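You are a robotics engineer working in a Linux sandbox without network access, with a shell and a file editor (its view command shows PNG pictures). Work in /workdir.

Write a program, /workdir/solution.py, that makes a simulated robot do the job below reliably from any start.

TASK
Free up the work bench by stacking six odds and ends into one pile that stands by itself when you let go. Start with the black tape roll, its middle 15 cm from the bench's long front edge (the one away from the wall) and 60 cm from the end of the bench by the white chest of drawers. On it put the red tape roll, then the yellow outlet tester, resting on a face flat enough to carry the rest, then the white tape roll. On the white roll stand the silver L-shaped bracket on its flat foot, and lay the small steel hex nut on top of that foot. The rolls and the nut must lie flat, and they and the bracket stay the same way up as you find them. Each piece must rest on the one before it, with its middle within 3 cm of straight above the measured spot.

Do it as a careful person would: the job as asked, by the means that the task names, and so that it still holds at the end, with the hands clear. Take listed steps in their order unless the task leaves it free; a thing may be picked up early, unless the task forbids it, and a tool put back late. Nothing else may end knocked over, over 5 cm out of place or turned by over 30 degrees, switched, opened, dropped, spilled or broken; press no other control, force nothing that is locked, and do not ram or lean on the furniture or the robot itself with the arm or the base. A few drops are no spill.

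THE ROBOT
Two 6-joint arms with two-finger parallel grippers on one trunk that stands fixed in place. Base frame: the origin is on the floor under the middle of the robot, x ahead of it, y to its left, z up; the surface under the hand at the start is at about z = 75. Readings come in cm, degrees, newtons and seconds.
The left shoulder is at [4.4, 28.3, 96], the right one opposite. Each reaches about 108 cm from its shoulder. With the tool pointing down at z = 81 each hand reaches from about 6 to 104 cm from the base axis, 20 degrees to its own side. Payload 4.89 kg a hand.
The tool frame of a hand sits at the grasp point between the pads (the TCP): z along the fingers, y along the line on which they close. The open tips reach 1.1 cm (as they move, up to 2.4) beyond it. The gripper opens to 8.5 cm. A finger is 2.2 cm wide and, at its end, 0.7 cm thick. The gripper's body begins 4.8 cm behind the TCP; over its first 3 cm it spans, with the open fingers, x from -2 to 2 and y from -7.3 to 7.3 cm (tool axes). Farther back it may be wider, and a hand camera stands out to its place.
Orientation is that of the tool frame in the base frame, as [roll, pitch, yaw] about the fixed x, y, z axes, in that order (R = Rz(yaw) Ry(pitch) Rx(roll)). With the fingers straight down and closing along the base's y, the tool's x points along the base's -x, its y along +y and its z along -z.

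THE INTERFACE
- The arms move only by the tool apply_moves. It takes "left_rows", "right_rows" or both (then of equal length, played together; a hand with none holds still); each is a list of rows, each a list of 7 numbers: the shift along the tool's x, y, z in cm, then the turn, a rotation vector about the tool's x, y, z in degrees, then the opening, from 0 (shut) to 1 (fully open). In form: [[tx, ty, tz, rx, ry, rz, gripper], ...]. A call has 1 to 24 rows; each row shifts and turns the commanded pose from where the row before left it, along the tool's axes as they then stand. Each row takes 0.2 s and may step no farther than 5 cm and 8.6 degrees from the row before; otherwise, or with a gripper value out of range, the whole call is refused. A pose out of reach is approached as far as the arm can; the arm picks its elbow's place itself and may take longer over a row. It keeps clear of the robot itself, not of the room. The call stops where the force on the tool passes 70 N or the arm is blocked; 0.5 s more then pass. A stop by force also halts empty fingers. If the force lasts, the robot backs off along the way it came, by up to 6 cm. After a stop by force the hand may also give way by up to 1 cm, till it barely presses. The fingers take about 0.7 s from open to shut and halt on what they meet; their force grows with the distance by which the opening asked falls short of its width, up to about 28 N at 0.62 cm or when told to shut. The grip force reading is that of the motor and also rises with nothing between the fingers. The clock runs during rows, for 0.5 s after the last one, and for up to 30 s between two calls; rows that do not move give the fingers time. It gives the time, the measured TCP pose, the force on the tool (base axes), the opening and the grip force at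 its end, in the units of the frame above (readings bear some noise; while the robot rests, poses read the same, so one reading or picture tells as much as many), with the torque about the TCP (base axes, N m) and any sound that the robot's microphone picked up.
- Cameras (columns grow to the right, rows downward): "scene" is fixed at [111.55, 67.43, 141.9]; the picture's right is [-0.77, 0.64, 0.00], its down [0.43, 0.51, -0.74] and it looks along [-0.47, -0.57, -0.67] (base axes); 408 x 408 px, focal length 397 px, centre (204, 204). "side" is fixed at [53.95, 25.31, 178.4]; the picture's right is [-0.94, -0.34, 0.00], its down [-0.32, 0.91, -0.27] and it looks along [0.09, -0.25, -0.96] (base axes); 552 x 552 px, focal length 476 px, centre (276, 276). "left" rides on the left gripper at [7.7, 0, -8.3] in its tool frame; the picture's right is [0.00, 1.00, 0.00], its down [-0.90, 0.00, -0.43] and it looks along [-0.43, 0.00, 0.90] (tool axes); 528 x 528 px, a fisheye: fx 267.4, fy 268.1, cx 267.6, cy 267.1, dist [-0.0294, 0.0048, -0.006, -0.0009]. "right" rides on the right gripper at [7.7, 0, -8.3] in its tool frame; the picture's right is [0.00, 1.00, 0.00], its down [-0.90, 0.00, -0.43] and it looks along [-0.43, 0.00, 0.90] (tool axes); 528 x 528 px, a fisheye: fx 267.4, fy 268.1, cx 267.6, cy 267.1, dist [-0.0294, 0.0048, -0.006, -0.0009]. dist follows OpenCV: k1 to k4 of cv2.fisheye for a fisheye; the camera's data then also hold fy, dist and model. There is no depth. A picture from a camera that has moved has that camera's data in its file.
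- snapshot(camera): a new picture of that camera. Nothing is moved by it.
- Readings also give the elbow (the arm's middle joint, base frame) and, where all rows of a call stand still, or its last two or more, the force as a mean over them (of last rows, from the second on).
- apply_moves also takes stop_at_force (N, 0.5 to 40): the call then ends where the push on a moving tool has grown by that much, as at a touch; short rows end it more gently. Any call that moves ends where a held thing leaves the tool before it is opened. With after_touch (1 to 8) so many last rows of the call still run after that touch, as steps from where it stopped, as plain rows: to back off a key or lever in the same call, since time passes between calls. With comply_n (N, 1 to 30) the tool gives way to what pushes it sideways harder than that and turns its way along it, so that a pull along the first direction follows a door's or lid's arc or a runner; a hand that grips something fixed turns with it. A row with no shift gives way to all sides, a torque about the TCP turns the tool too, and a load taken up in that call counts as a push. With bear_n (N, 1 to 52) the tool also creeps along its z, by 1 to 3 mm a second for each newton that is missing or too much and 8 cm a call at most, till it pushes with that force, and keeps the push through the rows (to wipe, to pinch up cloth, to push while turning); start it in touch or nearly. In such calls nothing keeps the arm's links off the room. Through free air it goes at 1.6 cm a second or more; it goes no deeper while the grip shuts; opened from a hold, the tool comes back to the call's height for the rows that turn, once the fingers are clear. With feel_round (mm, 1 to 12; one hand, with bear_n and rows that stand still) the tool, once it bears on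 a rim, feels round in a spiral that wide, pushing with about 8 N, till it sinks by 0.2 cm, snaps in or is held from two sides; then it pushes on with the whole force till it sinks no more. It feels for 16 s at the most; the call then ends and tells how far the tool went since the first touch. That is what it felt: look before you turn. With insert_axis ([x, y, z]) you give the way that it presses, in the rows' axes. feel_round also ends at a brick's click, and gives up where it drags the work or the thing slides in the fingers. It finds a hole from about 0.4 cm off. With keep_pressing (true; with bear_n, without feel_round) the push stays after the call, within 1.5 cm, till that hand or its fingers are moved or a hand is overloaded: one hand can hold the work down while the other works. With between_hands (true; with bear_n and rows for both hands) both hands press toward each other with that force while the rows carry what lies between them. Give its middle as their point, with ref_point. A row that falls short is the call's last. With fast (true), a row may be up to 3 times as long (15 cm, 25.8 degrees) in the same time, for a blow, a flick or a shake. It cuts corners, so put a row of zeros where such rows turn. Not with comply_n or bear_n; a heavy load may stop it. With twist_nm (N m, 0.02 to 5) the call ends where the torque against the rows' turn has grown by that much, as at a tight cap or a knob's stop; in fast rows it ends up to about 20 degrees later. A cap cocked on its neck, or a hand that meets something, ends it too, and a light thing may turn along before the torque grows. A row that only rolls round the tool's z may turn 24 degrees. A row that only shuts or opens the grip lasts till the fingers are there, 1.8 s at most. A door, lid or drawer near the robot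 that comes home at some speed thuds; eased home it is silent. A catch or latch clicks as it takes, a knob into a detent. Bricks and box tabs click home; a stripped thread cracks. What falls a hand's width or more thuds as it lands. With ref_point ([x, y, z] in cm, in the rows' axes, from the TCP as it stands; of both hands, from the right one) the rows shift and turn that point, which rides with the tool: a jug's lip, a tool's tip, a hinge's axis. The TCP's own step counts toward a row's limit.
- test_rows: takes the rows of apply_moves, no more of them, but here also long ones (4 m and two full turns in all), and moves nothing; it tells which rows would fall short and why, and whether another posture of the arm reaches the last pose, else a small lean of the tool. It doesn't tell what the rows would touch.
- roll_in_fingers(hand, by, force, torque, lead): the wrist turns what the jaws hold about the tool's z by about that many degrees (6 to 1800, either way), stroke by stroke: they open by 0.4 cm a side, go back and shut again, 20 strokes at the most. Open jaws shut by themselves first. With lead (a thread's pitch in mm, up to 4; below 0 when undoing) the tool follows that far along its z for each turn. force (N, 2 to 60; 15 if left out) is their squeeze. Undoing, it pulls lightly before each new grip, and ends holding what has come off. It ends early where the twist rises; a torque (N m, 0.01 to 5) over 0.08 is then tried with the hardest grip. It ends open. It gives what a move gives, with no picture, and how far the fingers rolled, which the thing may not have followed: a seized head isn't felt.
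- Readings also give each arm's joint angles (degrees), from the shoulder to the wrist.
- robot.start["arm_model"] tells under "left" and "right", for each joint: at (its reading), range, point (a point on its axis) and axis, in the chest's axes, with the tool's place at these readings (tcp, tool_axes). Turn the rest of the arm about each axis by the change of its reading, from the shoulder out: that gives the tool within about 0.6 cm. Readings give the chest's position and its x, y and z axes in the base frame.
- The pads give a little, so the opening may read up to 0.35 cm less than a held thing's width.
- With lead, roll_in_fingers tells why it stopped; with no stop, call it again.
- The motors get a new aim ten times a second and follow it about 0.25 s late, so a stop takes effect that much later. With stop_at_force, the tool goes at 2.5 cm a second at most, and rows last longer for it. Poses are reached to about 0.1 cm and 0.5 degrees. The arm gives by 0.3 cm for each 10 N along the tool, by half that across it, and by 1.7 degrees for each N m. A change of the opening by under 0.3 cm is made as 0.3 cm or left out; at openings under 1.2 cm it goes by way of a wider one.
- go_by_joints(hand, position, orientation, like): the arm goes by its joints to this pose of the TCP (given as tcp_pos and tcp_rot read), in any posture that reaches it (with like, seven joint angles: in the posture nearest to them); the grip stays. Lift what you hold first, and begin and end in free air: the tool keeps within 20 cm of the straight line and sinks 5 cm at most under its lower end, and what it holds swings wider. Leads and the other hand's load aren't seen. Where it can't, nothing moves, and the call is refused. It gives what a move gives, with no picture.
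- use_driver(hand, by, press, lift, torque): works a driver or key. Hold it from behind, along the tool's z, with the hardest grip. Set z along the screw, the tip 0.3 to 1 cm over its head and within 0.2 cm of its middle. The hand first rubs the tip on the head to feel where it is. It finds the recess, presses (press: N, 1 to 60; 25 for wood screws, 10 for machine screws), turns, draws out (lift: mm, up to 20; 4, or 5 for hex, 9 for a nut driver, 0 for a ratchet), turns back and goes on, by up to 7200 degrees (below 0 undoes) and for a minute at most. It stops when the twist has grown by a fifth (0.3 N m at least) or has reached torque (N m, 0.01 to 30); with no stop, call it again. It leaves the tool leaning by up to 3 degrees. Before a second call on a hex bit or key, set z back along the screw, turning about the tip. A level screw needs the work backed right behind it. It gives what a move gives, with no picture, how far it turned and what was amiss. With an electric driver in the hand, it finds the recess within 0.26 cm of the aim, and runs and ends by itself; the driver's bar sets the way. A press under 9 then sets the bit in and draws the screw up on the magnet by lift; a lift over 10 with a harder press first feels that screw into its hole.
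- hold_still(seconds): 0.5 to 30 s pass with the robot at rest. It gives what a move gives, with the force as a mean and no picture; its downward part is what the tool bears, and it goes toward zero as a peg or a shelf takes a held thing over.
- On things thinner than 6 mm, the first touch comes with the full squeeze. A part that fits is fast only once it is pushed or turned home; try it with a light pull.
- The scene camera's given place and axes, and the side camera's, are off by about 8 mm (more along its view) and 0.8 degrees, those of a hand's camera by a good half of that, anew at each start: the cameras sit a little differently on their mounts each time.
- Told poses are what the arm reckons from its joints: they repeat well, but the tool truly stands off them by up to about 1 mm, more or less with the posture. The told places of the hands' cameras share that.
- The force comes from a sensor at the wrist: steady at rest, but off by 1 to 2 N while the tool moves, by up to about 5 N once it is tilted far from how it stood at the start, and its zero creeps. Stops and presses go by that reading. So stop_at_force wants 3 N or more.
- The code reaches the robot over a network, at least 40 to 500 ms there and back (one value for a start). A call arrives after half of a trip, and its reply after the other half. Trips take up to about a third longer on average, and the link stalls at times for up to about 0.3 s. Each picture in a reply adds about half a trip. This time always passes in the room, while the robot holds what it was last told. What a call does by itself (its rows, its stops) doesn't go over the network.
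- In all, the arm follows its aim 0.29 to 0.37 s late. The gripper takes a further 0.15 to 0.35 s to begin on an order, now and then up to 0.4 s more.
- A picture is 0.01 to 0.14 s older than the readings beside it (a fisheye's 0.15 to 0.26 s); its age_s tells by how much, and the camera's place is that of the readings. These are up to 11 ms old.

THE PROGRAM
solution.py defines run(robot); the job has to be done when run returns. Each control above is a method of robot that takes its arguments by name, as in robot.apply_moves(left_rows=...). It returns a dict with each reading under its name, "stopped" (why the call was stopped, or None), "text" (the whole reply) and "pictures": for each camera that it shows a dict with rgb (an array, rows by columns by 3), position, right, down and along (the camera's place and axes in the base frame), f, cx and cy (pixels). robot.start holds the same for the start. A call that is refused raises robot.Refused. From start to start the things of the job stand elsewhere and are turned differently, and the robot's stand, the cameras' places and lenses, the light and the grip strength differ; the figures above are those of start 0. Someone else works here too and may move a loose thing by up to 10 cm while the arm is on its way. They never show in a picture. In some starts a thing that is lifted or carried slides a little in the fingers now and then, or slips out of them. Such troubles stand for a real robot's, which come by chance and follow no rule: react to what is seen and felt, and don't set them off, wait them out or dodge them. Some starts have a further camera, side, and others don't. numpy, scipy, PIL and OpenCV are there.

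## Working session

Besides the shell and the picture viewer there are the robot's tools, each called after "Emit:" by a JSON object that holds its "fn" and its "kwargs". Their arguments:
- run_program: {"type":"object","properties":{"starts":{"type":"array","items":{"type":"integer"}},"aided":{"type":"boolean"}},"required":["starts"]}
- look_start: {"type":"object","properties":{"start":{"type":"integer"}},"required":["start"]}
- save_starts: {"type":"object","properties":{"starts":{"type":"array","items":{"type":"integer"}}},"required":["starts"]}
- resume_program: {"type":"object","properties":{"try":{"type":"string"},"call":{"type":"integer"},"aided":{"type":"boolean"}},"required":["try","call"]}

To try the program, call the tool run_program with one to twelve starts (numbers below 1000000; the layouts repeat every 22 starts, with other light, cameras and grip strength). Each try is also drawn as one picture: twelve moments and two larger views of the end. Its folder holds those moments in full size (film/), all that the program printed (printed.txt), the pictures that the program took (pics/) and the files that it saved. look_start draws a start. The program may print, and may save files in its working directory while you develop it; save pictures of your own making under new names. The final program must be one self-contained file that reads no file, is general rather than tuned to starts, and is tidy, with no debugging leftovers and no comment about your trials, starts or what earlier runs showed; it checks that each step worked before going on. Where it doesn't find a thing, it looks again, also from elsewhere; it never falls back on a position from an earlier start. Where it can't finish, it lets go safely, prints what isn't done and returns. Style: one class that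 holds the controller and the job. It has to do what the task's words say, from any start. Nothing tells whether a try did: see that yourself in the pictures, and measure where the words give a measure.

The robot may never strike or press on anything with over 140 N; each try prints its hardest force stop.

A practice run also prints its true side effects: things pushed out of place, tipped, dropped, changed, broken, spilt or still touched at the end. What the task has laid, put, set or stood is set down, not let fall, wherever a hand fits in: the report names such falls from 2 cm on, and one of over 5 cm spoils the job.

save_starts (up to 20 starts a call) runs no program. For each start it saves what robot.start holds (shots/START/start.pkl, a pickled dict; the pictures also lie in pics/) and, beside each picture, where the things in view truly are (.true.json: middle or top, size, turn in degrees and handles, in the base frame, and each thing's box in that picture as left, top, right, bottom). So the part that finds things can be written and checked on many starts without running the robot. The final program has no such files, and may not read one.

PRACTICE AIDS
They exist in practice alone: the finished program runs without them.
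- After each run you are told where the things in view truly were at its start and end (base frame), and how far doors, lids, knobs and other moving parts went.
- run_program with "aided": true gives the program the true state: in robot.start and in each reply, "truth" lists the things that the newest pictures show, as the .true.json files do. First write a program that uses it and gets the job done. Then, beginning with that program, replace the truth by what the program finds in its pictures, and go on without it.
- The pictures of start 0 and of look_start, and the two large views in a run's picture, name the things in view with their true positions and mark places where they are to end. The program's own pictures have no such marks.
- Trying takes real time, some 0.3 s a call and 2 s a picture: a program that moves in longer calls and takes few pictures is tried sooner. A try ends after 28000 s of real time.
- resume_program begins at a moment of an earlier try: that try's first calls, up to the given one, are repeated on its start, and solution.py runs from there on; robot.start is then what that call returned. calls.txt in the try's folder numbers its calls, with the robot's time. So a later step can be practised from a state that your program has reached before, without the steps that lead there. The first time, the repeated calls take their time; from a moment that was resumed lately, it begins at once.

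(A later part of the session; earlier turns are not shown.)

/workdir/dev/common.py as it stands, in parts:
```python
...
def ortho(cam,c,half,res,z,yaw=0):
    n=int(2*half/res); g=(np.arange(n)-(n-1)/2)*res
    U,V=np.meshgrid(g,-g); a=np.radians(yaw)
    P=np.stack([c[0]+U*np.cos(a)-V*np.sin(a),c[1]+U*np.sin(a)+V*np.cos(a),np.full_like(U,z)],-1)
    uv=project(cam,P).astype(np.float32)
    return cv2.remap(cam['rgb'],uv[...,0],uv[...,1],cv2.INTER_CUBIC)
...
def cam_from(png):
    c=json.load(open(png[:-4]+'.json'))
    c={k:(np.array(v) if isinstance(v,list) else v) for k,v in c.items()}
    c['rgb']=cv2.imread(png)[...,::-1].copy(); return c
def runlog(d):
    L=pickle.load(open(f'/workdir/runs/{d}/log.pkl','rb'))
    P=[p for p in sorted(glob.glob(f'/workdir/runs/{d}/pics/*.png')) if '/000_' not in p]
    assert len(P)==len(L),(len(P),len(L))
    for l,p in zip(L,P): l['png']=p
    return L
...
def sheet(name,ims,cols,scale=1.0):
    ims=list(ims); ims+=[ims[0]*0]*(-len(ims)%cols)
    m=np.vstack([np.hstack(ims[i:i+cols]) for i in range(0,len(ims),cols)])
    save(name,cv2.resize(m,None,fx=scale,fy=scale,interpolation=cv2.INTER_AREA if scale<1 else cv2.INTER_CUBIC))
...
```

Emit:
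{"fn": "run_program", "kwargs": {"starts": [517,518,519,520,521,522,523,524,525,526,527]}}

```text
start 517: the program ran to its end; ended at 358 s after 193 calls; force stops 0; side effects: none; picture: runs/015_start517/film.png
truly, at the start (base frame, cm): insulating tape middle [55.8, -20.2, 75.9], turned -88.0 degrees; bench top top [109.6, 9.2, 75.0], turned -135.0 degrees; insulating tape middle [58.2, -1.3, 75.9], turned 24.0 degrees; outlet tester middle [70.7, -14.1, 76.3], turned -135.0 degrees; insulating tape middle [47.7, -11.0, 75.9], turned 102.0 degrees; angle bracket middle [99.3, 20.9, 78.0], turned 105.0 degrees; nut middle [91.9, 5.2, 75.4], turned 87.0 degrees; plug-in lampholder middle [73.9, -30.8, 80.3], turned -135.0 degrees; power block switch middle [67.1, -37.6, 79.4], turned to -12.0 degrees (shut -12.0, open 12.0); reset button middle [70.4, -32.8, 79.2], slid to -0.0 (shut 0.0, open 0.3); test button middle [71.8, -34.2, 79.2], slid to -0.0 (shut 0.0, open 0.3); dimmer knob middle [62.0, -42.6, 79.7], turned to 135.0 degrees (shut -135.0, open 135.0); cross screwdriver middle [68.6, -50.9, 76.5], turned -129.0 degrees; pliers middle [55.4, -41.2, 75.8], turned 43.0 degrees; voltage pen middle [83.8, -34.3, 75.9], turned 54.0 degrees; chrome cover plate middle [86.3, -48.1, 76.0], turned -135.0 degrees
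truly, at the end (base frame, cm): insulating tape middle [77.0, 4.9, 75.9], turned -89.0 degrees; bench top top [109.6, 9.2, 75.0], turned -135.0 degrees; insulating tape middle [77.0, 5.0, 77.8], turned 23.0 degrees; outlet tester middle [76.4, 5.0, 80.1], turned -91.0 degrees; insulating tape middle [77.0, 4.9, 82.4], turned 102.0 degrees; angle bracket middle [76.0, 5.1, 86.4], turned 179.0 degrees; nut middle [76.1, 5.1, 84.0], turned 120.0 degrees; dimmer knob middle [62.0, -42.6, 79.7], turned to 135.0 degrees (shut -135.0, open 135.0); pliers middle [55.4, -41.2, 75.8], turned 43.0 degrees; power block switch middle [67.1, -37.6, 79.4], turned to -12.0 degrees (shut -12.0, open 12.0); reset button middle [70.4, -32.8, 79.2], slid to -0.0 (shut 0.0, open 0.3); test button middle [71.8, -34.2, 79.2], slid to -0.0 (shut 0.0, open 0.3); cross screwdriver middle [68.6, -50.9, 76.5], turned -129.0 degrees; plug-in lampholder middle [73.9, -30.8, 80.3], turned -135.0 degrees; sponge middle [48.1, -72.1, 81.6]
truly, parts that move: power block switch turns from -12 (shut) to 12 (open) degrees: -12 at the start, -12 to -12 on the way, -12 at the end; reset button slides from 0 (shut) to 3 (open) mm: -0 at the start, -0 to -0 on the way, -0 at the end; test button slides from 0 (shut) to 3 (open) mm: -0 at the start, -0 to -0 on the way, -0 at the end; dimmer knob turns from -135 (shut) to 135 (open) degrees: 135 at the start, 135 to 135 on the way, 135 at the end; voltage pen button slides from 0 (shut) to 2 (open) mm: -0 at the start, -0 to -0 on the way, -0 at the end; fourth lampholder turns from -2 (shut) to 2 (open) degrees: 0 at the start, 0 to 0 on the way, 0 at the end; third lampholder turns from -2 (shut) to 2 (open) degrees: 0 at the start, 0 to 0 on the way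, 0 at the end
The bracket has slipped out of the fingers.
It fell from high enough to turn over; which way up it has landed is not checked.
All six pieces are stacked.

start 518: the program ran to its end; ended at 342 s after 163 calls; force stops 0; side effects: none; picture: runs/015_start518/film.png
truly, at the start (base frame, cm): insulating tape middle [69.3, -22.9, 75.9], turned 42.0 degrees; bench top top [113.1, 12.7, 75.0], turned -135.0 degrees; insulating tape middle [59.6, -4.0, 75.9], turned 33.0 degrees; outlet tester middle [74.2, -10.5, 76.3], turned -135.0 degrees; insulating tape middle [53.6, -10.6, 75.9], turned -37.0 degrees; angle bracket middle [100.2, 40.1, 78.0], turned 114.0 degrees; nut middle [75.8, 21.2, 75.4], turned 50.0 degrees; plug-in lampholder middle [77.4, -27.2, 80.3], turned -135.0 degrees; reset button middle [74.0, -29.3, 79.2], slid to -0.0 (shut 0.0, open 0.3); power block switch middle [70.6, -34.0, 79.4], turned to -12.0 degrees (shut -12.0, open 12.0); test button middle [75.4, -30.7, 79.2], slid to -0.0 (shut 0.0, open 0.3); dimmer knob middle [65.6, -39.1, 79.7], turned to 135.0 degrees (shut -135.0, open 135.0); pliers middle [58.9, -37.6, 75.8], turned 43.0 degrees; voltage pen middle [87.4, -30.8, 75.9], turned 54.0 degrees; battery cap middle [91.8, -24.8, 75.9], turned 54.0 degrees; cross screwdriver middle [72.1, -47.4, 76.5], turned -129.0 degrees
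truly, at the end (base frame, cm): insulating tape middle [80.5, 8.4, 75.9], turned 57.0 degrees; bench top top [113.1, 12.7, 75.0], turned -135.0 degrees; insulating tape middle [80.6, 8.4, 77.8], turned 33.0 degrees; outlet tester middle [80.1, 8.5, 80.1], turned -90.0 degrees; insulating tape middle [80.8, 8.4, 82.4], turned -38.0 degrees; angle bracket middle [79.7, 8.6, 86.4], turned 180.0 degrees; nut middle [79.7, 8.6, 84.0], turned 59.0 degrees; dimmer knob middle [65.6, -39.1, 79.7], turned to 135.0 degrees (shut -135.0, open 135.0); pliers middle [58.9, -37.6, 75.8], turned 43.0 degrees; power block switch middle [70.6, -34.0, 79.4], turned to -12.0 degrees (shut -12.0, open 12.0); sponge middle [51.6, -68.6, 81.6]; cross screwdriver middle [72.1, -47.4, 76.5], turned -129.0 degrees; reset button middle [74.0, -29.3, 79.2], slid to -0.0 (shut 0.0, open 0.3); test button middle [75.4, -30.7, 79.2], slid to -0.0 (shut 0.0, open 0.3); plug-in lampholder middle [77.4, -27.2, 80.3], turned -135.0 degrees; glass cleaner trigger middle [70.0, -80.4, 102.5], turned to -0.0 degrees (shut 0.0, open 20.0)
truly, parts that move: reset button slides from 0 (shut) to 3 (open) mm: -0 at the start, -0 to -0 on the way, -0 at the end; power block switch turns from -12 (shut) to 12 (open) degrees: -12 at the start, -12 to -12 on the way, -12 at the end; test button slides from 0 (shut) to 3 (open) mm: -0 at the start, -0 to -0 on the way, -0 at the end; dimmer knob turns from -135 (shut) to 135 (open) degrees: 135 at the start, 135 to 135 on the way, 135 at the end; voltage pen button slides from 0 (shut) to 2 (open) mm: -0 at the start, -0 to -0 on the way, -0 at the end; fourth lampholder turns from -2 (shut) to 2 (open) degrees: 0 at the start, 0 to 0 on the way, 0 at the end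; glass cleaner trigger turns from 0 (shut) to 20 (open) degrees: -0 at the start, -0 to -0 on the way, -0 at the end
All six pieces are stacked.

start 519: the program ran to its end; ended at 321 s after 163 calls; force stops 0; side effects: none; picture: runs/015_start519/film.png
truly, at the start (base frame, cm): insulating tape middle [63.6, -26.9, 75.9], turned 175.0 degrees; bench top top [109.6, 9.2, 75.0], turned -135.0 degrees; insulating tape middle [61.0, -2.5, 75.9], turned -53.0 degrees; outlet tester middle [70.7, -14.1, 76.3], turned -135.0 degrees; insulating tape middle [53.2, -10.8, 75.9], turned -164.0 degrees; angle bracket middle [103.0, 25.8, 78.0], turned 9.0 degrees; nut middle [92.6, 9.8, 75.4], turned 7.0 degrees; reset button middle [70.4, -32.8, 79.2], slid to -0.0 (shut 0.0, open 0.3); plug-in lampholder middle [73.9, -30.8, 80.3], turned -135.0 degrees; power block switch middle [67.1, -37.6, 79.4], turned to -12.0 degrees (shut -12.0, open 12.0); test button middle [71.8, -34.2, 79.2], slid to -0.0 (shut 0.0, open 0.3); dimmer knob middle [62.0, -42.6, 79.7], turned to 135.0 degrees (shut -135.0, open 135.0); pliers middle [55.4, -41.2, 75.8], turned 43.0 degrees; voltage pen middle [83.8, -34.3, 75.9], turned 54.0 degrees; cross screwdriver middle [68.6, -50.9, 76.5], turned -129.0 degrees; battery cap middle [88.2, -28.4, 75.9], turned 54.0 degrees
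truly, at the end (base frame, cm): insulating tape middle [77.0, 4.9, 75.9], turned -154.0 degrees; bench top top [109.6, 9.2, 75.0], turned -135.0 degrees; insulating tape middle [77.0, 4.9, 77.8], turned -53.0 degrees; outlet tester middle [76.1, 4.9, 80.1], turned -89.0 degrees; insulating tape middle [76.7, 4.9, 82.4], turned -164.0 degrees; angle bracket middle [78.1, 4.9, 86.4], turned 2.0 degrees; nut middle [78.0, 4.8, 84.0], turned 27.0 degrees; dimmer knob middle [62.0, -42.6, 79.7], turned to 135.0 degrees (shut -135.0, open 135.0); pliers middle [55.4, -41.2, 75.8], turned 43.0 degrees; power block switch middle [67.1, -37.6, 79.4], turned to -12.0 degrees (shut -12.0, open 12.0); reset button middle [70.4, -32.8, 79.2], slid to -0.0 (shut 0.0, open 0.3); test button middle [71.8, -34.2, 79.2], slid to -0.0 (shut 0.0, open 0.3); cross screwdriver middle [68.6, -50.9, 76.5], turned -129.0 degrees; plug-in lampholder middle [73.9, -30.8, 80.3], turned -135.0 degrees; sponge middle [48.1, -72.1, 81.6]
truly, parts that move: reset button slides from 0 (shut) to 3 (open) mm: -0 at the start, -0 to -0 on the way, -0 at the end; power block switch turns from -12 (shut) to 12 (open) degrees: -12 at the start, -12 to -12 on the way, -12 at the end; test button slides from 0 (shut) to 3 (open) mm: -0 at the start, -0 to -0 on the way, -0 at the end; dimmer knob turns from -135 (shut) to 135 (open) degrees: 135 at the start, 135 to 135 on the way, 135 at the end; voltage pen button slides from 0 (shut) to 2 (open) mm: -0 at the start, -0 to -0 on the way, -0 at the end; fourth lampholder turns from -2 (shut) to 2 (open) degrees: 0 at the start, 0 to 0 on the way, 0 at the end; third lampholder turns from -2 (shut) to 2 (open) degrees: 0 at the start, 0 to 0 on the way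, 0 at the end
All six pieces are stacked.

start 520: the program ran to its end; ended at 306 s after 167 calls; force stops 0; side effects: none; picture: runs/015_start520/film.png
truly, at the start (base frame, cm): insulating tape middle [57.0, -21.6, 75.9], turned 82.0 degrees; bench top top [109.6, 9.2, 75.0], turned -135.0 degrees; insulating tape middle [61.4, -3.8, 75.9], turned 61.0 degrees; outlet tester middle [70.7, -14.1, 76.3], turned -135.0 degrees; insulating tape middle [46.7, -14.2, 75.9], turned 70.0 degrees; angle bracket middle [100.4, 37.2, 78.0], turned 85.0 degrees; nut middle [87.9, 13.8, 75.4], turned 26.0 degrees; reset button middle [70.4, -32.8, 79.2], slid to -0.0 (shut 0.0, open 0.3); plug-in lampholder middle [73.9, -30.8, 80.3], turned -135.0 degrees; power block switch middle [67.1, -37.6, 79.4], turned to -12.0 degrees (shut -12.0, open 12.0); test button middle [71.8, -34.2, 79.2], slid to -0.0 (shut 0.0, open 0.3); dimmer knob middle [62.0, -42.6, 79.7], turned to 135.0 degrees (shut -135.0, open 135.0); pliers middle [55.4, -41.2, 75.8], turned 43.0 degrees
truly, at the end (base frame, cm): insulating tape middle [77.0, 5.0, 75.9], turned 83.0 degrees; bench top top [109.6, 9.2, 75.0], turned -135.0 degrees; insulating tape middle [77.0, 5.0, 77.8], turned 61.0 degrees; outlet tester middle [76.3, 5.1, 80.1], turned -90.0 degrees; insulating tape middle [76.9, 5.1, 82.4], turned 70.0 degrees; angle bracket middle [75.9, 5.5, 86.4], turned 170.0 degrees; nut middle [75.9, 5.6, 84.0], turned 50.0 degrees; dimmer knob middle [62.0, -42.6, 79.7], turned to 135.0 degrees (shut -135.0, open 135.0); pliers middle [55.4, -41.2, 75.8], turned 43.0 degrees; power block switch middle [67.1, -37.6, 79.4], turned to -12.0 degrees (shut -12.0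, open 12.0); reset button middle [70.4, -32.8, 79.2], slid to -0.0 (shut 0.0, open 0.3); test button middle [71.8, -34.2, 79.2], slid to -0.0 (shut 0.0, open 0.3); cross screwdriver middle [68.6, -50.9, 76.5], turned -129.0 degrees; plug-in lampholder middle [73.9, -30.8, 80.3], turned -135.0 degrees; sponge middle [48.1, -72.1, 81.6]
truly, parts that move: reset button slides from 0 (shut) to 3 (open) mm: -0 at the start, -0 to -0 on the way, -0 at the end; power block switch turns from -12 (shut) to 12 (open) degrees: -12 at the start, -12 to -12 on the way, -12 at the end; test button slides from 0 (shut) to 3 (open) mm: -0 at the start, -0 to -0 on the way, -0 at the end; dimmer knob turns from -135 (shut) to 135 (open) degrees: 135 at the start, 135 to 135 on the way, 135 at the end; voltage pen button slides from 0 (shut) to 2 (open) mm: -0 at the start, -0 to -0 on the way, -0 at the end; fourth lampholder turns from -2 (shut) to 2 (open) degrees: 0 at the start, 0 to 0 on the way, 0 at the end
All six pieces are stacked.

start 521: the program ran to its end; ended at 328 s after 180 calls; force stops 0; side effects: none; picture: runs/015_start521/film.png
truly, at the start (base frame, cm): insulating tape middle [61.7, -33.8, 75.9], turned 15.0 degrees; bench top top [106.1, 5.7, 75.0], turned -135.0 degrees; insulating tape middle [54.4, -10.7, 75.9], turned -100.0 degrees; outlet tester middle [67.1, -17.6, 76.3], turned -135.0 degrees; insulating tape middle [43.9, -21.0, 75.9], turned 89.0 degrees; angle bracket middle [79.8, 17.3, 78.0], turned 27.0 degrees; nut middle [80.9, -5.5, 75.4], turned -124.0 degrees; reset button middle [66.9, -36.3, 79.2], slid to -0.0 (shut 0.0, open 0.3); power block switch middle [63.5, -41.1, 79.4], turned to -12.0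 degrees (shut -12.0, open 12.0); plug-in lampholder middle [70.4, -34.3, 80.3], turned -135.0 degrees; dimmer knob middle [58.5, -46.2, 79.7], turned to 135.0 degrees (shut -135.0, open 135.0); test button middle [68.3, -37.8, 79.2], slid to -0.0 (shut 0.0, open 0.3); pliers middle [51.9, -44.7, 75.8], turned 43.0 degrees; cross screwdriver middle [65.1, -54.4, 76.5], turned -129.0 degrees
truly, at the end (base frame, cm): insulating tape middle [73.5, 1.4, 75.9], turned 61.0 degrees; bench top top [106.1, 5.7, 75.0], turned -135.0 degrees; insulating tape middle [73.5, 1.4, 77.8], turned -99.0 degrees; outlet tester middle [72.6, 1.5, 80.1], turned -100.0 degrees; insulating tape middle [73.2, 1.2, 82.4], turned 90.0 degrees; angle bracket middle [74.3, 0.9, 86.4], turned -10.0 degrees; nut middle [74.3, 0.9, 84.0], turned -130.0 degrees; dimmer knob middle [58.5, -46.2, 79.7], turned to 135.0 degrees (shut -135.0, open 135.0); pliers middle [51.9, -44.7, 75.8], turned 43.0 degrees; power block switch middle [63.5, -41.1, 79.4], turned to -12.0 degrees (shut -12.0, open 12.0); reset button middle [66.9, -36.3, 79.2], slid to -0.0 (shut 0.0, open 0.3); test button middle [68.3, -37.8, 79.2], slid to -0.0 (shut 0.0, open 0.3); plug-in lampholder middle [70.4, -34.3, 80.3], turned -135.0 degrees; cross screwdriver middle [65.1, -54.4, 76.5], turned -129.0 degrees; sponge middle [44.5, -75.7, 81.6]; voltage pen button middle [79.4, -39.0, 77.0], slid to -0.0 (shut 0.0, open 0.2)
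truly, parts that move: reset button slides from 0 (shut) to 3 (open) mm: -0 at the start, -0 to -0 on the way, -0 at the end; power block switch turns from -12 (shut) to 12 (open) degrees: -12 at the start, -12 to -12 on the way, -12 at the end; dimmer knob turns from -135 (shut) to 135 (open) degrees: 135 at the start, 135 to 135 on the way, 135 at the end; test button slides from 0 (shut) to 3 (open) mm: -0 at the start, -0 to -0 on the way, -0 at the end; voltage pen button slides from 0 (shut) to 2 (open) mm: -0 at the start, -0 to -0 on the way, -0 at the end; fourth lampholder turns from -2 (shut) to 2 (open) degrees: 0 at the start, 0 to 0 on the way, 0 at the end
All six pieces are stacked.

start 522: the program ran to its end; ended at 333 s after 161 calls; force stops 0; side effects: none; picture: runs/015_start522/film.png
truly, at the start (base frame, cm): insulating tape middle [66.8, -24.3, 75.9], turned -97.0 degrees; bench top top [113.1, 12.7, 75.0], turned -135.0 degrees; insulating tape middle [61.9, -3.2, 75.9], turned 86.0 degrees; outlet tester middle [74.2, -10.6, 76.3], turned -135.0 degrees; insulating tape middle [53.0, -11.0, 75.9], turned -6.0 degrees; angle bracket middle [83.2, 23.5, 78.0], turned -167.0 degrees; nut middle [88.2, 35.6, 75.4], turned -42.0 degrees; reset button middle [74.0, -29.3, 79.2], slid to -0.0 (shut 0.0, open 0.3); power block switch middle [70.6, -34.1, 79.4], turned to -12.0 degrees (shut -12.0, open 12.0); plug-in lampholder middle [77.4, -27.2, 80.3], turned -135.0 degrees; dimmer knob middle [65.5, -39.1, 79.7], turned to 135.0 degrees (shut -135.0, open 135.0); test button middle [75.4, -30.7, 79.2], slid to -0.0 (shut 0.0, open 0.3); pliers middle [58.9, -37.6, 75.8], turned 43.0 degrees
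truly, at the end (base frame, cm): insulating tape middle [80.7, 8.5, 75.9], turned -67.0 degrees; bench top top [113.1, 12.7, 75.0], turned -135.0 degrees; insulating tape middle [80.7, 8.5, 77.8], turned 86.0 degrees; outlet tester middle [79.7, 8.6, 80.1], turned -90.0 degrees; insulating tape middle [80.4, 8.5, 82.4], turned -7.0 degrees; angle bracket middle [79.4, 8.7, 86.4], turned 180.0 degrees; nut middle [79.4, 8.7, 84.0], turned -60.0 degrees; dimmer knob middle [65.5, -39.1, 79.7], turned to 135.0 degrees (shut -135.0, open 135.0); pliers middle [58.9, -37.6, 75.8], turned 43.0 degrees; power block switch middle [70.6, -34.1, 79.4], turned to -12.0 degrees (shut -12.0, open 12.0); sponge middle [51.6, -68.6, 81.6]; cross screwdriver middle [72.1, -47.4, 76.5], turned -129.0 degrees; reset button middle [74.0, -29.3, 79.2], slid to -0.0 (shut 0.0, open 0.3); test button middle [75.4, -30.7, 79.2], slid to -0.0 (shut 0.0, open 0.3); plug-in lampholder middle [77.4, -27.2, 80.3], turned -135.0 degrees; glass cleaner trigger middle [70.0, -80.4, 102.5], turned to -0.0 degrees (shut 0.0, open 20.0)
truly, parts that move: reset button slides from 0 (shut) to 3 (open) mm: -0 at the start, -0 to -0 on the way, -0 at the end; power block switch turns from -12 (shut) to 12 (open) degrees: -12 at the start, -12 to -12 on the way, -12 at the end; dimmer knob turns from -135 (shut) to 135 (open) degrees: 135 at the start, 135 to 135 on the way, 135 at the end; test button slides from 0 (shut) to 3 (open) mm: -0 at the start, -0 to -0 on the way, -0 at the end; voltage pen button slides from 0 (shut) to 2 (open) mm: -0 at the start, -0 to -0 on the way, -0 at the end; fourth lampholder turns from -2 (shut) to 2 (open) degrees: 0 at the start, 0 to 0 on the way, 0 at the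 end; third lampholder turns from -2 (shut) to 2 (open) degrees: 0 at the start, 0 to 0 on the way, 0 at the end; glass cleaner trigger turns from 0 (shut) to 20 (open) degrees: -0 at the start, -0 to -0 on the way, -0 at the end
All six pieces are stacked.

start 523: the program ran to its end; ended at 310 s after 157 calls; force stops 0; side effects: none; picture: runs/015_start523/film.png
truly, at the start (base frame, cm): insulating tape middle [56.1, -20.4, 75.9], turned 111.0 degrees; bench top top [109.6, 9.2, 75.0], turned -135.0 degrees; insulating tape middle [57.5, -8.8, 75.9], turned 42.0 degrees; outlet tester middle [70.7, -14.1, 76.3], turned -135.0 degrees; insulating tape middle [49.5, -12.7, 75.9], turned -135.0 degrees; angle bracket middle [94.0, 22.0, 78.0], turned -86.0 degrees; nut middle [86.0, 31.0, 75.4], turned -147.0 degrees; reset button middle [70.4, -32.8, 79.2], slid to -0.0 (shut 0.0, open 0.3); plug-in lampholder middle [73.9, -30.8, 80.3], turned -135.0 degrees; power block switch middle [67.1, -37.6, 79.4], turned to -12.0 degrees (shut -12.0, open 12.0); test button middle [71.8, -34.2, 79.2], slid to -0.0 (shut 0.0, open 0.3); dimmer knob middle [62.0, -42.6, 79.7], turned to 135.0 degrees (shut -135.0, open 135.0); pliers middle [55.4, -41.2, 75.8], turned 43.0 degrees; voltage pen middle [83.8, -34.3, 75.9], turned 54.0 degrees; cross screwdriver middle [68.6, -50.9, 76.5], turned -129.0 degrees
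truly, at the end (base frame, cm): insulating tape middle [77.0, 4.9, 75.9], turned 112.0 degrees; bench top top [109.6, 9.2, 75.0], turned -135.0 degrees; insulating tape middle [77.0, 5.0, 77.8], turned 42.0 degrees; outlet tester middle [76.2, 5.0, 80.1], turned -91.0 degrees; insulating tape middle [76.9, 5.0, 82.4], turned -135.0 degrees; angle bracket middle [76.0, 5.1, 86.4], turned 179.0 degrees; nut middle [76.0, 5.1, 84.0], turned -121.0 degrees; dimmer knob middle [62.0, -42.6, 79.7], turned to 135.0 degrees (shut -135.0, open 135.0); pliers middle [55.4, -41.2, 75.8], turned 43.0 degrees; power block switch middle [67.1, -37.6, 79.4], turned to -12.0 degrees (shut -12.0, open 12.0); reset button middle [70.4, -32.8, 79.2], slid to -0.0 (shut 0.0, open 0.3); test button middle [71.8, -34.2, 79.2], slid to -0.0 (shut 0.0, open 0.3); cross screwdriver middle [68.6, -50.9, 76.5], turned -129.0 degrees; plug-in lampholder middle [73.9, -30.8, 80.3], turned -135.0 degrees; sponge middle [48.1, -72.1, 81.6]
truly, parts that move: reset button slides from 0 (shut) to 3 (open) mm: -0 at the start, -0 to -0 on the way, -0 at the end; power block switch turns from -12 (shut) to 12 (open) degrees: -12 at the start, -12 to -12 on the way, -12 at the end; test button slides from 0 (shut) to 3 (open) mm: -0 at the start, -0 to -0 on the way, -0 at the end; dimmer knob turns from -135 (shut) to 135 (open) degrees: 135 at the start, 135 to 135 on the way, 135 at the end; voltage pen button slides from 0 (shut) to 2 (open) mm: -0 at the start, -0 to -0 on the way, -0 at the end; fourth lampholder turns from -2 (shut) to 2 (open) degrees: 0 at the start, 0 to 0 on the way, 0 at the end
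All six pieces are stacked.

start 524: the program ran to its end; ended at 301 s after 175 calls; force stops 0; side effects: none; picture: runs/015_start524/film.png
truly, at the start (base frame, cm): insulating tape middle [67.3, -29.0, 75.9], turned -124.0 degrees; bench top top [113.1, 5.7, 75.0], turned -135.0 degrees; insulating tape middle [60.2, -7.2, 75.9], turned -25.0 degrees; outlet tester middle [74.2, -17.6, 76.3], turned -135.0 degrees; insulating tape middle [51.0, -15.1, 75.9], turned -135.0 degrees; angle bracket middle [104.4, 16.1, 78.0], turned -49.0 degrees; nut middle [81.4, 12.1, 75.4], turned -63.0 degrees; dimmer knob middle [65.6, -46.2, 79.7], turned to 135.0 degrees (shut -135.0, open 135.0); power block switch middle [70.6, -41.1, 79.4], turned to -12.0 degrees (shut -12.0, open 12.0); reset button middle [74.0, -36.3, 79.2], slid to -0.0 (shut 0.0, open 0.3); plug-in lampholder middle [77.4, -34.3, 80.3], turned -135.0 degrees; test button middle [75.4, -37.7, 79.2], slid to -0.0 (shut 0.0, open 0.3); pliers middle [58.9, -44.7, 75.8], turned 43.0 degrees; cross screwdriver middle [72.1, -54.4, 76.5], turned -129.0 degrees; voltage pen middle [87.4, -37.8, 75.9], turned 54.0 degrees
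truly, at the end (base frame, cm): insulating tape middle [80.5, 1.4, 75.9], turned -121.0 degrees; bench top top [113.1, 5.7, 75.0], turned -135.0 degrees; insulating tape middle [80.5, 1.4, 77.8], turned -26.0 degrees; outlet tester middle [79.7, 1.6, 80.1], turned -100.0 degrees; insulating tape middle [80.4, 1.3, 82.4], turned -135.0 degrees; angle bracket middle [81.6, 1.4, 86.4], turned -3.0 degrees; nut middle [81.6, 1.2, 84.0], turned -62.0 degrees; dimmer knob middle [65.6, -46.2, 79.7], turned to 135.0 degrees (shut -135.0, open 135.0); pliers middle [58.9, -44.7, 75.8], turned 43.0 degrees; power block switch middle [70.6, -41.1, 79.4], turned to -12.0 degrees (shut -12.0, open 12.0); reset button middle [74.0, -36.3, 79.2], slid to -0.0 (shut 0.0, open 0.3); test button middle [75.4, -37.7, 79.2], slid to -0.0 (shut 0.0, open 0.3); plug-in lampholder middle [77.4, -34.3, 80.3], turned -135.0 degrees; cross screwdriver middle [72.1, -54.4, 76.5], turned -129.0 degrees; sponge middle [51.6, -75.7, 81.6]
truly, parts that move: dimmer knob turns from -135 (shut) to 135 (open) degrees: 135 at the start, 135 to 135 on the way, 135 at the end; power block switch turns from -12 (shut) to 12 (open) degrees: -12 at the start, -12 to -12 on the way, -12 at the end; reset button slides from 0 (shut) to 3 (open) mm: -0 at the start, -0 to -0 on the way, -0 at the end; test button slides from 0 (shut) to 3 (open) mm: -0 at the start, -0 to -0 on the way, -0 at the end; voltage pen button slides from 0 (shut) to 2 (open) mm: -0 at the start, -0 to -0 on the way, -0 at the end; fourth lampholder turns from -2 (shut) to 2 (open) degrees: 0 at the start, 0 to 0 on the way, 0 at the end; third lampholder turns from -2 (shut) to 2 (open) degrees: 0 at the start, 0 to 0 on the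 way, 0 at the end
The black roll could not be taken where it was last seen.
All six pieces are stacked.

start 525: the program ran to its end; ended at 310 s after 157 calls; force stops 0; side effects: none; picture: runs/015_start525/film.png
truly, at the start (base frame, cm): insulating tape middle [57.0, -20.2, 75.9], turned -35.0 degrees; bench top top [106.1, 12.7, 75.0], turned -135.0 degrees; insulating tape middle [54.2, -4.4, 75.9], turned 136.0 degrees; outlet tester middle [67.1, -10.6, 76.3], turned -135.0 degrees; insulating tape middle [46.0, -9.2, 75.9], turned -135.0 degrees; angle bracket middle [104.1, 32.5, 78.0], turned -122.0 degrees; nut middle [85.3, 33.2, 75.4], turned 35.0 degrees; power block switch middle [63.5, -34.1, 79.4], turned to -12.0 degrees (shut -12.0, open 12.0); reset button middle [66.9, -29.3, 79.2], slid to -0.0 (shut 0.0, open 0.3); plug-in lampholder middle [70.4, -27.2, 80.3], turned -135.0 degrees; dimmer knob middle [58.5, -39.1, 79.7], turned to 135.0 degrees (shut -135.0, open 135.0); test button middle [68.3, -30.7, 79.2], slid to -0.0 (shut 0.0, open 0.3); pliers middle [51.9, -37.6, 75.8], turned 43.0 degrees; cross screwdriver middle [65.1, -47.4, 76.5], turned -129.0 degrees; voltage pen middle [80.3, -30.8, 75.9], turned 54.0 degrees
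truly, at the end (base frame, cm): insulating tape middle [73.5, 8.6, 75.9], turned -34.0 degrees; bench top top [106.1, 12.7, 75.0], turned -135.0 degrees; insulating tape middle [73.5, 8.5, 77.8], turned 135.0 degrees; outlet tester middle [72.7, 8.5, 80.1], turned -90.0 degrees; insulating tape middle [73.4, 8.5, 82.4], turned -135.0 degrees; angle bracket middle [72.4, 8.8, 86.4], turned 180.0 degrees; nut middle [72.3, 8.9, 84.0], turned -1.0 degrees; dimmer knob middle [58.5, -39.1, 79.7], turned to 135.0 degrees (shut -135.0, open 135.0); pliers middle [51.9, -37.6, 75.8], turned 43.0 degrees; power block switch middle [63.5, -34.1, 79.4], turned to -12.0 degrees (shut -12.0, open 12.0); cross screwdriver middle [65.1, -47.4, 76.5], turned -129.0 degrees; reset button middle [66.9, -29.3, 79.2], slid to -0.0 (shut 0.0, open 0.3); test button middle [68.3, -30.7, 79.2], slid to -0.0 (shut 0.0, open 0.3); sponge middle [44.5, -68.6, 81.6]; plug-in lampholder middle [70.4, -27.2, 80.3], turned -135.0 degrees; glass cleaner trigger middle [62.9, -80.4, 102.5], turned to -0.0 degrees (shut 0.0, open 20.0)
truly, parts that move: power block switch turns from -12 (shut) to 12 (open) degrees: -12 at the start, -12 to -12 on the way, -12 at the end; reset button slides from 0 (shut) to 3 (open) mm: -0 at the start, -0 to -0 on the way, -0 at the end; dimmer knob turns from -135 (shut) to 135 (open) degrees: 135 at the start, 135 to 135 on the way, 135 at the end; test button slides from 0 (shut) to 3 (open) mm: -0 at the start, -0 to -0 on the way, -0 at the end; voltage pen button slides from 0 (shut) to 2 (open) mm: -0 at the start, -0 to -0 on the way, -0 at the end; glass cleaner trigger turns from 0 (shut) to 20 (open) degrees: -0 at the start, -0 to -0 on the way,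 -0 at the end; fourth lampholder turns from -2 (shut) to 2 (open) degrees: 0 at the start, 0 to 0 on the way, 0 at the end; third lampholder turns from -2 (shut) to 2 (open) degrees: 0 at the start, 0 to 0 on the way, 0 at the end
All six pieces are stacked.

start 526: the program ran to its end; ended at 517 s after 262 calls; force stops 0; side effects: none; picture: runs/015_start526/film.png
truly, at the start (base frame, cm): insulating tape middle [59.7, -15.0, 75.9], turned -129.0 degrees; bench top top [113.1, 12.7, 75.0], turned -135.0 degrees; insulating tape middle [62.9, 0.7, 75.9], turned -135.0 degrees; outlet tester middle [74.2, -10.5, 76.3], turned -135.0 degrees; insulating tape middle [50.1, -7.8, 75.9], turned 51.0 degrees; angle bracket middle [93.6, 33.8, 78.0], turned 34.0 degrees; nut middle [80.4, 17.2, 75.4], turned 84.0 degrees; plug-in lampholder middle [77.4, -27.2, 80.3], turned -135.0 degrees; reset button middle [74.0, -29.3, 79.2], slid to -0.0 (shut 0.0, open 0.3); power block switch middle [70.6, -34.0, 79.4], turned to -12.0 degrees (shut -12.0, open 12.0); test button middle [75.4, -30.7, 79.2], slid to -0.0 (shut 0.0, open 0.3); dimmer knob middle [65.6, -39.1, 79.7], turned to 135.0 degrees (shut -135.0, open 135.0); pliers middle [58.9, -37.6, 75.8], turned 43.0 degrees; voltage pen middle [87.4, -30.8, 75.9], turned 54.0 degrees; cross screwdriver middle [72.1, -47.4, 76.5], turned -129.0 degrees; battery cap middle [91.8, -24.8, 75.9], turned 54.0 degrees
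truly, at the end (base frame, cm): insulating tape middle [80.5, 8.6, 75.9], turned -129.0 degrees; bench top top [113.1, 12.7, 75.0], turned -135.0 degrees; insulating tape middle [80.4, 8.6, 77.8], turned -135.0 degrees; outlet tester middle [79.7, 8.6, 80.1], turned -89.0 degrees; insulating tape middle [80.3, 8.5, 82.4], turned 45.0 degrees; angle bracket middle [81.3, 8.5, 86.4], turned 1.0 degrees; nut middle [81.2, 8.5, 84.0], turned 120.0 degrees; dimmer knob middle [65.6, -39.1, 79.7], turned to 135.0 degrees (shut -135.0, open 135.0); pliers middle [58.9, -37.6, 75.8], turned 43.0 degrees; power block switch middle [70.6, -34.0, 79.4], turned to -12.0 degrees (shut -12.0, open 12.0); sponge middle [51.6, -68.6, 81.6]; cross screwdriver middle [72.1, -47.4, 76.5], turned -129.0 degrees; reset button middle [74.0, -29.3, 79.2], slid to -0.0 (shut 0.0, open 0.3); test button middle [75.4, -30.7, 79.2], slid to -0.0 (shut 0.0, open 0.3); plug-in lampholder middle [77.4, -27.2, 80.3], turned -135.0 degrees; glass cleaner trigger middle [70.0, -80.4, 102.5], turned to -0.0 degrees (shut 0.0, open 20.0)
truly, parts that move: reset button slides from 0 (shut) to 3 (open) mm: -0 at the start, -0 to -0 on the way, -0 at the end; power block switch turns from -12 (shut) to 12 (open) degrees: -12 at the start, -12 to -12 on the way, -12 at the end; test button slides from 0 (shut) to 3 (open) mm: -0 at the start, -0 to -0 on the way, -0 at the end; dimmer knob turns from -135 (shut) to 135 (open) degrees: 135 at the start, 135 to 135 on the way, 135 at the end; voltage pen button slides from 0 (shut) to 2 (open) mm: -0 at the start, -0 to -0 on the way, -0 at the end; fourth lampholder turns from -2 (shut) to 2 (open) degrees: 0 at the start, 0 to 0 on the way, 0 at the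 end; glass cleaner trigger turns from 0 (shut) to 20 (open) degrees: -0 at the start, -0 to -0 on the way, -0 at the end
The red roll could not be taken where it was last seen.
The red roll has slipped out of the fingers.
The tester has slid in the fingers and gets a new grip before it goes over the pile.
The white roll has slipped out of the fingers.
The white roll has slipped out of the fingers.
All six pieces are stacked.

start 527: the program ran to its end; ended at 296 s after 164 calls; force stops 0; side effects: none; picture: runs/015_start527/film.png
truly, at the start (base frame, cm): insulating tape middle [55.6, -23.5, 75.9], turned -96.0 degrees; bench top top [106.1, 5.7, 75.0], turned -135.0 degrees; insulating tape middle [56.9, -5.4, 75.9], turned -152.0 degrees; outlet tester middle [67.1, -17.6, 76.3], turned -135.0 degrees; insulating tape middle [45.0, -13.2, 75.9], turned 66.0 degrees; angle bracket middle [89.0, 2.1, 78.0], turned -138.0 degrees; nut middle [78.4, -6.7, 75.4], turned 93.0 degrees; plug-in lampholder middle [70.4, -34.3, 80.3], turned -135.0 degrees; reset button middle [66.9, -36.3, 79.2], slid to -0.0 (shut 0.0, open 0.3); test button middle [68.3, -37.8, 79.2], slid to -0.0 (shut 0.0, open 0.3); power block switch middle [63.5, -41.1, 79.4], turned to -12.0 degrees (shut -12.0, open 12.0); dimmer knob middle [58.5, -46.2, 79.7], turned to 135.0 degrees (shut -135.0, open 135.0); pliers middle [51.9, -44.7, 75.8], turned 43.0 degrees; voltage pen middle [80.3, -37.8, 75.9], turned 54.0 degrees; battery cap middle [84.7, -31.9, 75.9], turned 54.0 degrees; cross screwdriver middle [65.1, -54.4, 76.5], turned -129.0 degrees
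truly, at the end (base frame, cm): insulating tape middle [73.5, 1.6, 75.9], turned -96.0 degrees; bench top top [106.1, 5.7, 75.0], turned -135.0 degrees; insulating tape middle [73.5, 1.5, 77.8], turned -152.0 degrees; outlet tester middle [72.6, 1.7, 80.1], turned -100.0 degrees; insulating tape middle [73.1, 1.5, 82.4], turned 66.0 degrees; angle bracket middle [72.3, 1.8, 86.4], turned 170.0 degrees; nut middle [72.3, 1.9, 84.0], turned 111.0 degrees; dimmer knob middle [58.5, -46.2, 79.7], turned to 135.0 degrees (shut -135.0, open 135.0); pliers middle [51.9, -44.7, 75.8], turned 43.0 degrees; power block switch middle [63.5, -41.1, 79.4], turned to -12.0 degrees (shut -12.0, open 12.0); reset button middle [66.9, -36.3, 79.2], slid to -0.0 (shut 0.0, open 0.3); test button middle [68.3, -37.8, 79.2], slid to -0.0 (shut 0.0, open 0.3); plug-in lampholder middle [70.4, -34.3, 80.3], turned -135.0 degrees; cross screwdriver middle [65.1, -54.4, 76.5], turned -129.0 degrees; sponge middle [44.5, -75.7, 81.6]; voltage pen button middle [79.4, -39.0, 77.0], slid to -0.0 (shut 0.0, open 0.2)
truly, parts that move: reset button slides from 0 (shut) to 3 (open) mm: -0 at the start, -0 to -0 on the way, -0 at the end; test button slides from 0 (shut) to 3 (open) mm: -0 at the start, -0 to -0 on the way, -0 at the end; power block switch turns from -12 (shut) to 12 (open) degrees: -12 at the start, -12 to -12 on the way, -12 at the end; dimmer knob turns from -135 (shut) to 135 (open) degrees: 135 at the start, 135 to 135 on the way, 135 at the end; voltage pen button slides from 0 (shut) to 2 (open) mm: -0 at the start, -0 to -0 on the way, -0 at the end; fourth lampholder turns from -2 (shut) to 2 (open) degrees: 0 at the start, 0 to 0 on the way, 0 at the end; third lampholder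 turns from -2 (shut) to 2 (open) degrees: 0 at the start, 0 to 0 on the way, 0 at the end
All six pieces are stacked.
```

```bash
cd /workdir; cmp solution.py dev/sol.py && cmp solution.py runs/015_start527/solution.py && echo "solution.py is the tested file"; cat runs/01[45]_*/printed.txt | sort | uniq -c; cd dev; python3 - <<'E'
from common import *
ims=[]
for d,c0,yaw in (('014_start513',(75.9,5.0),-170),('014_start512',(76.2,5.1),180),('015_start517',(76.0,5.1),179)):
    P=sorted(glob.glob(f'/workdir/runs/{d}/pics/*.png'))[-2:]
    for p in P:
        im=ortho(cam_from(p),c0,5,0.03,83.6,yaw).copy()
        cv2.putText(im,d[-3:],(6,22),0,.7,(255,255,0),2); ims.append(im)
sheet('a',ims[0::2]+ims[1::2],3,1.0)
E
```

```text
solution.py is the tested file
     22 All six pieces are stacked.
      2 It fell from high enough to turn over; which way up it has landed is not checked.
      1 The black roll could not be taken where it was last seen.
      1 The bracket has slid in the fingers and gets a new grip before it goes over the pile.
      2 The bracket has slipped out of the fingers.
      1 The red roll could not be taken where it was last seen.
      1 The red roll has slipped out of the fingers.
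      2 The tester has slid in the fingers and gets a new grip before it goes over the pile.
      2 The white roll has slipped out of the fingers.
```

View /workdir/view/a.png

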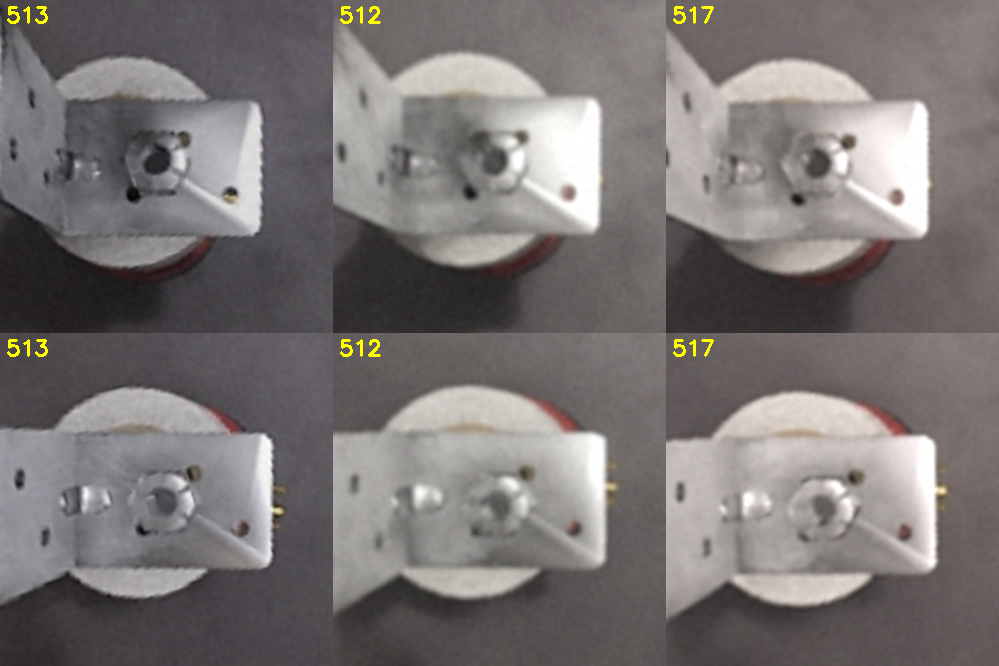

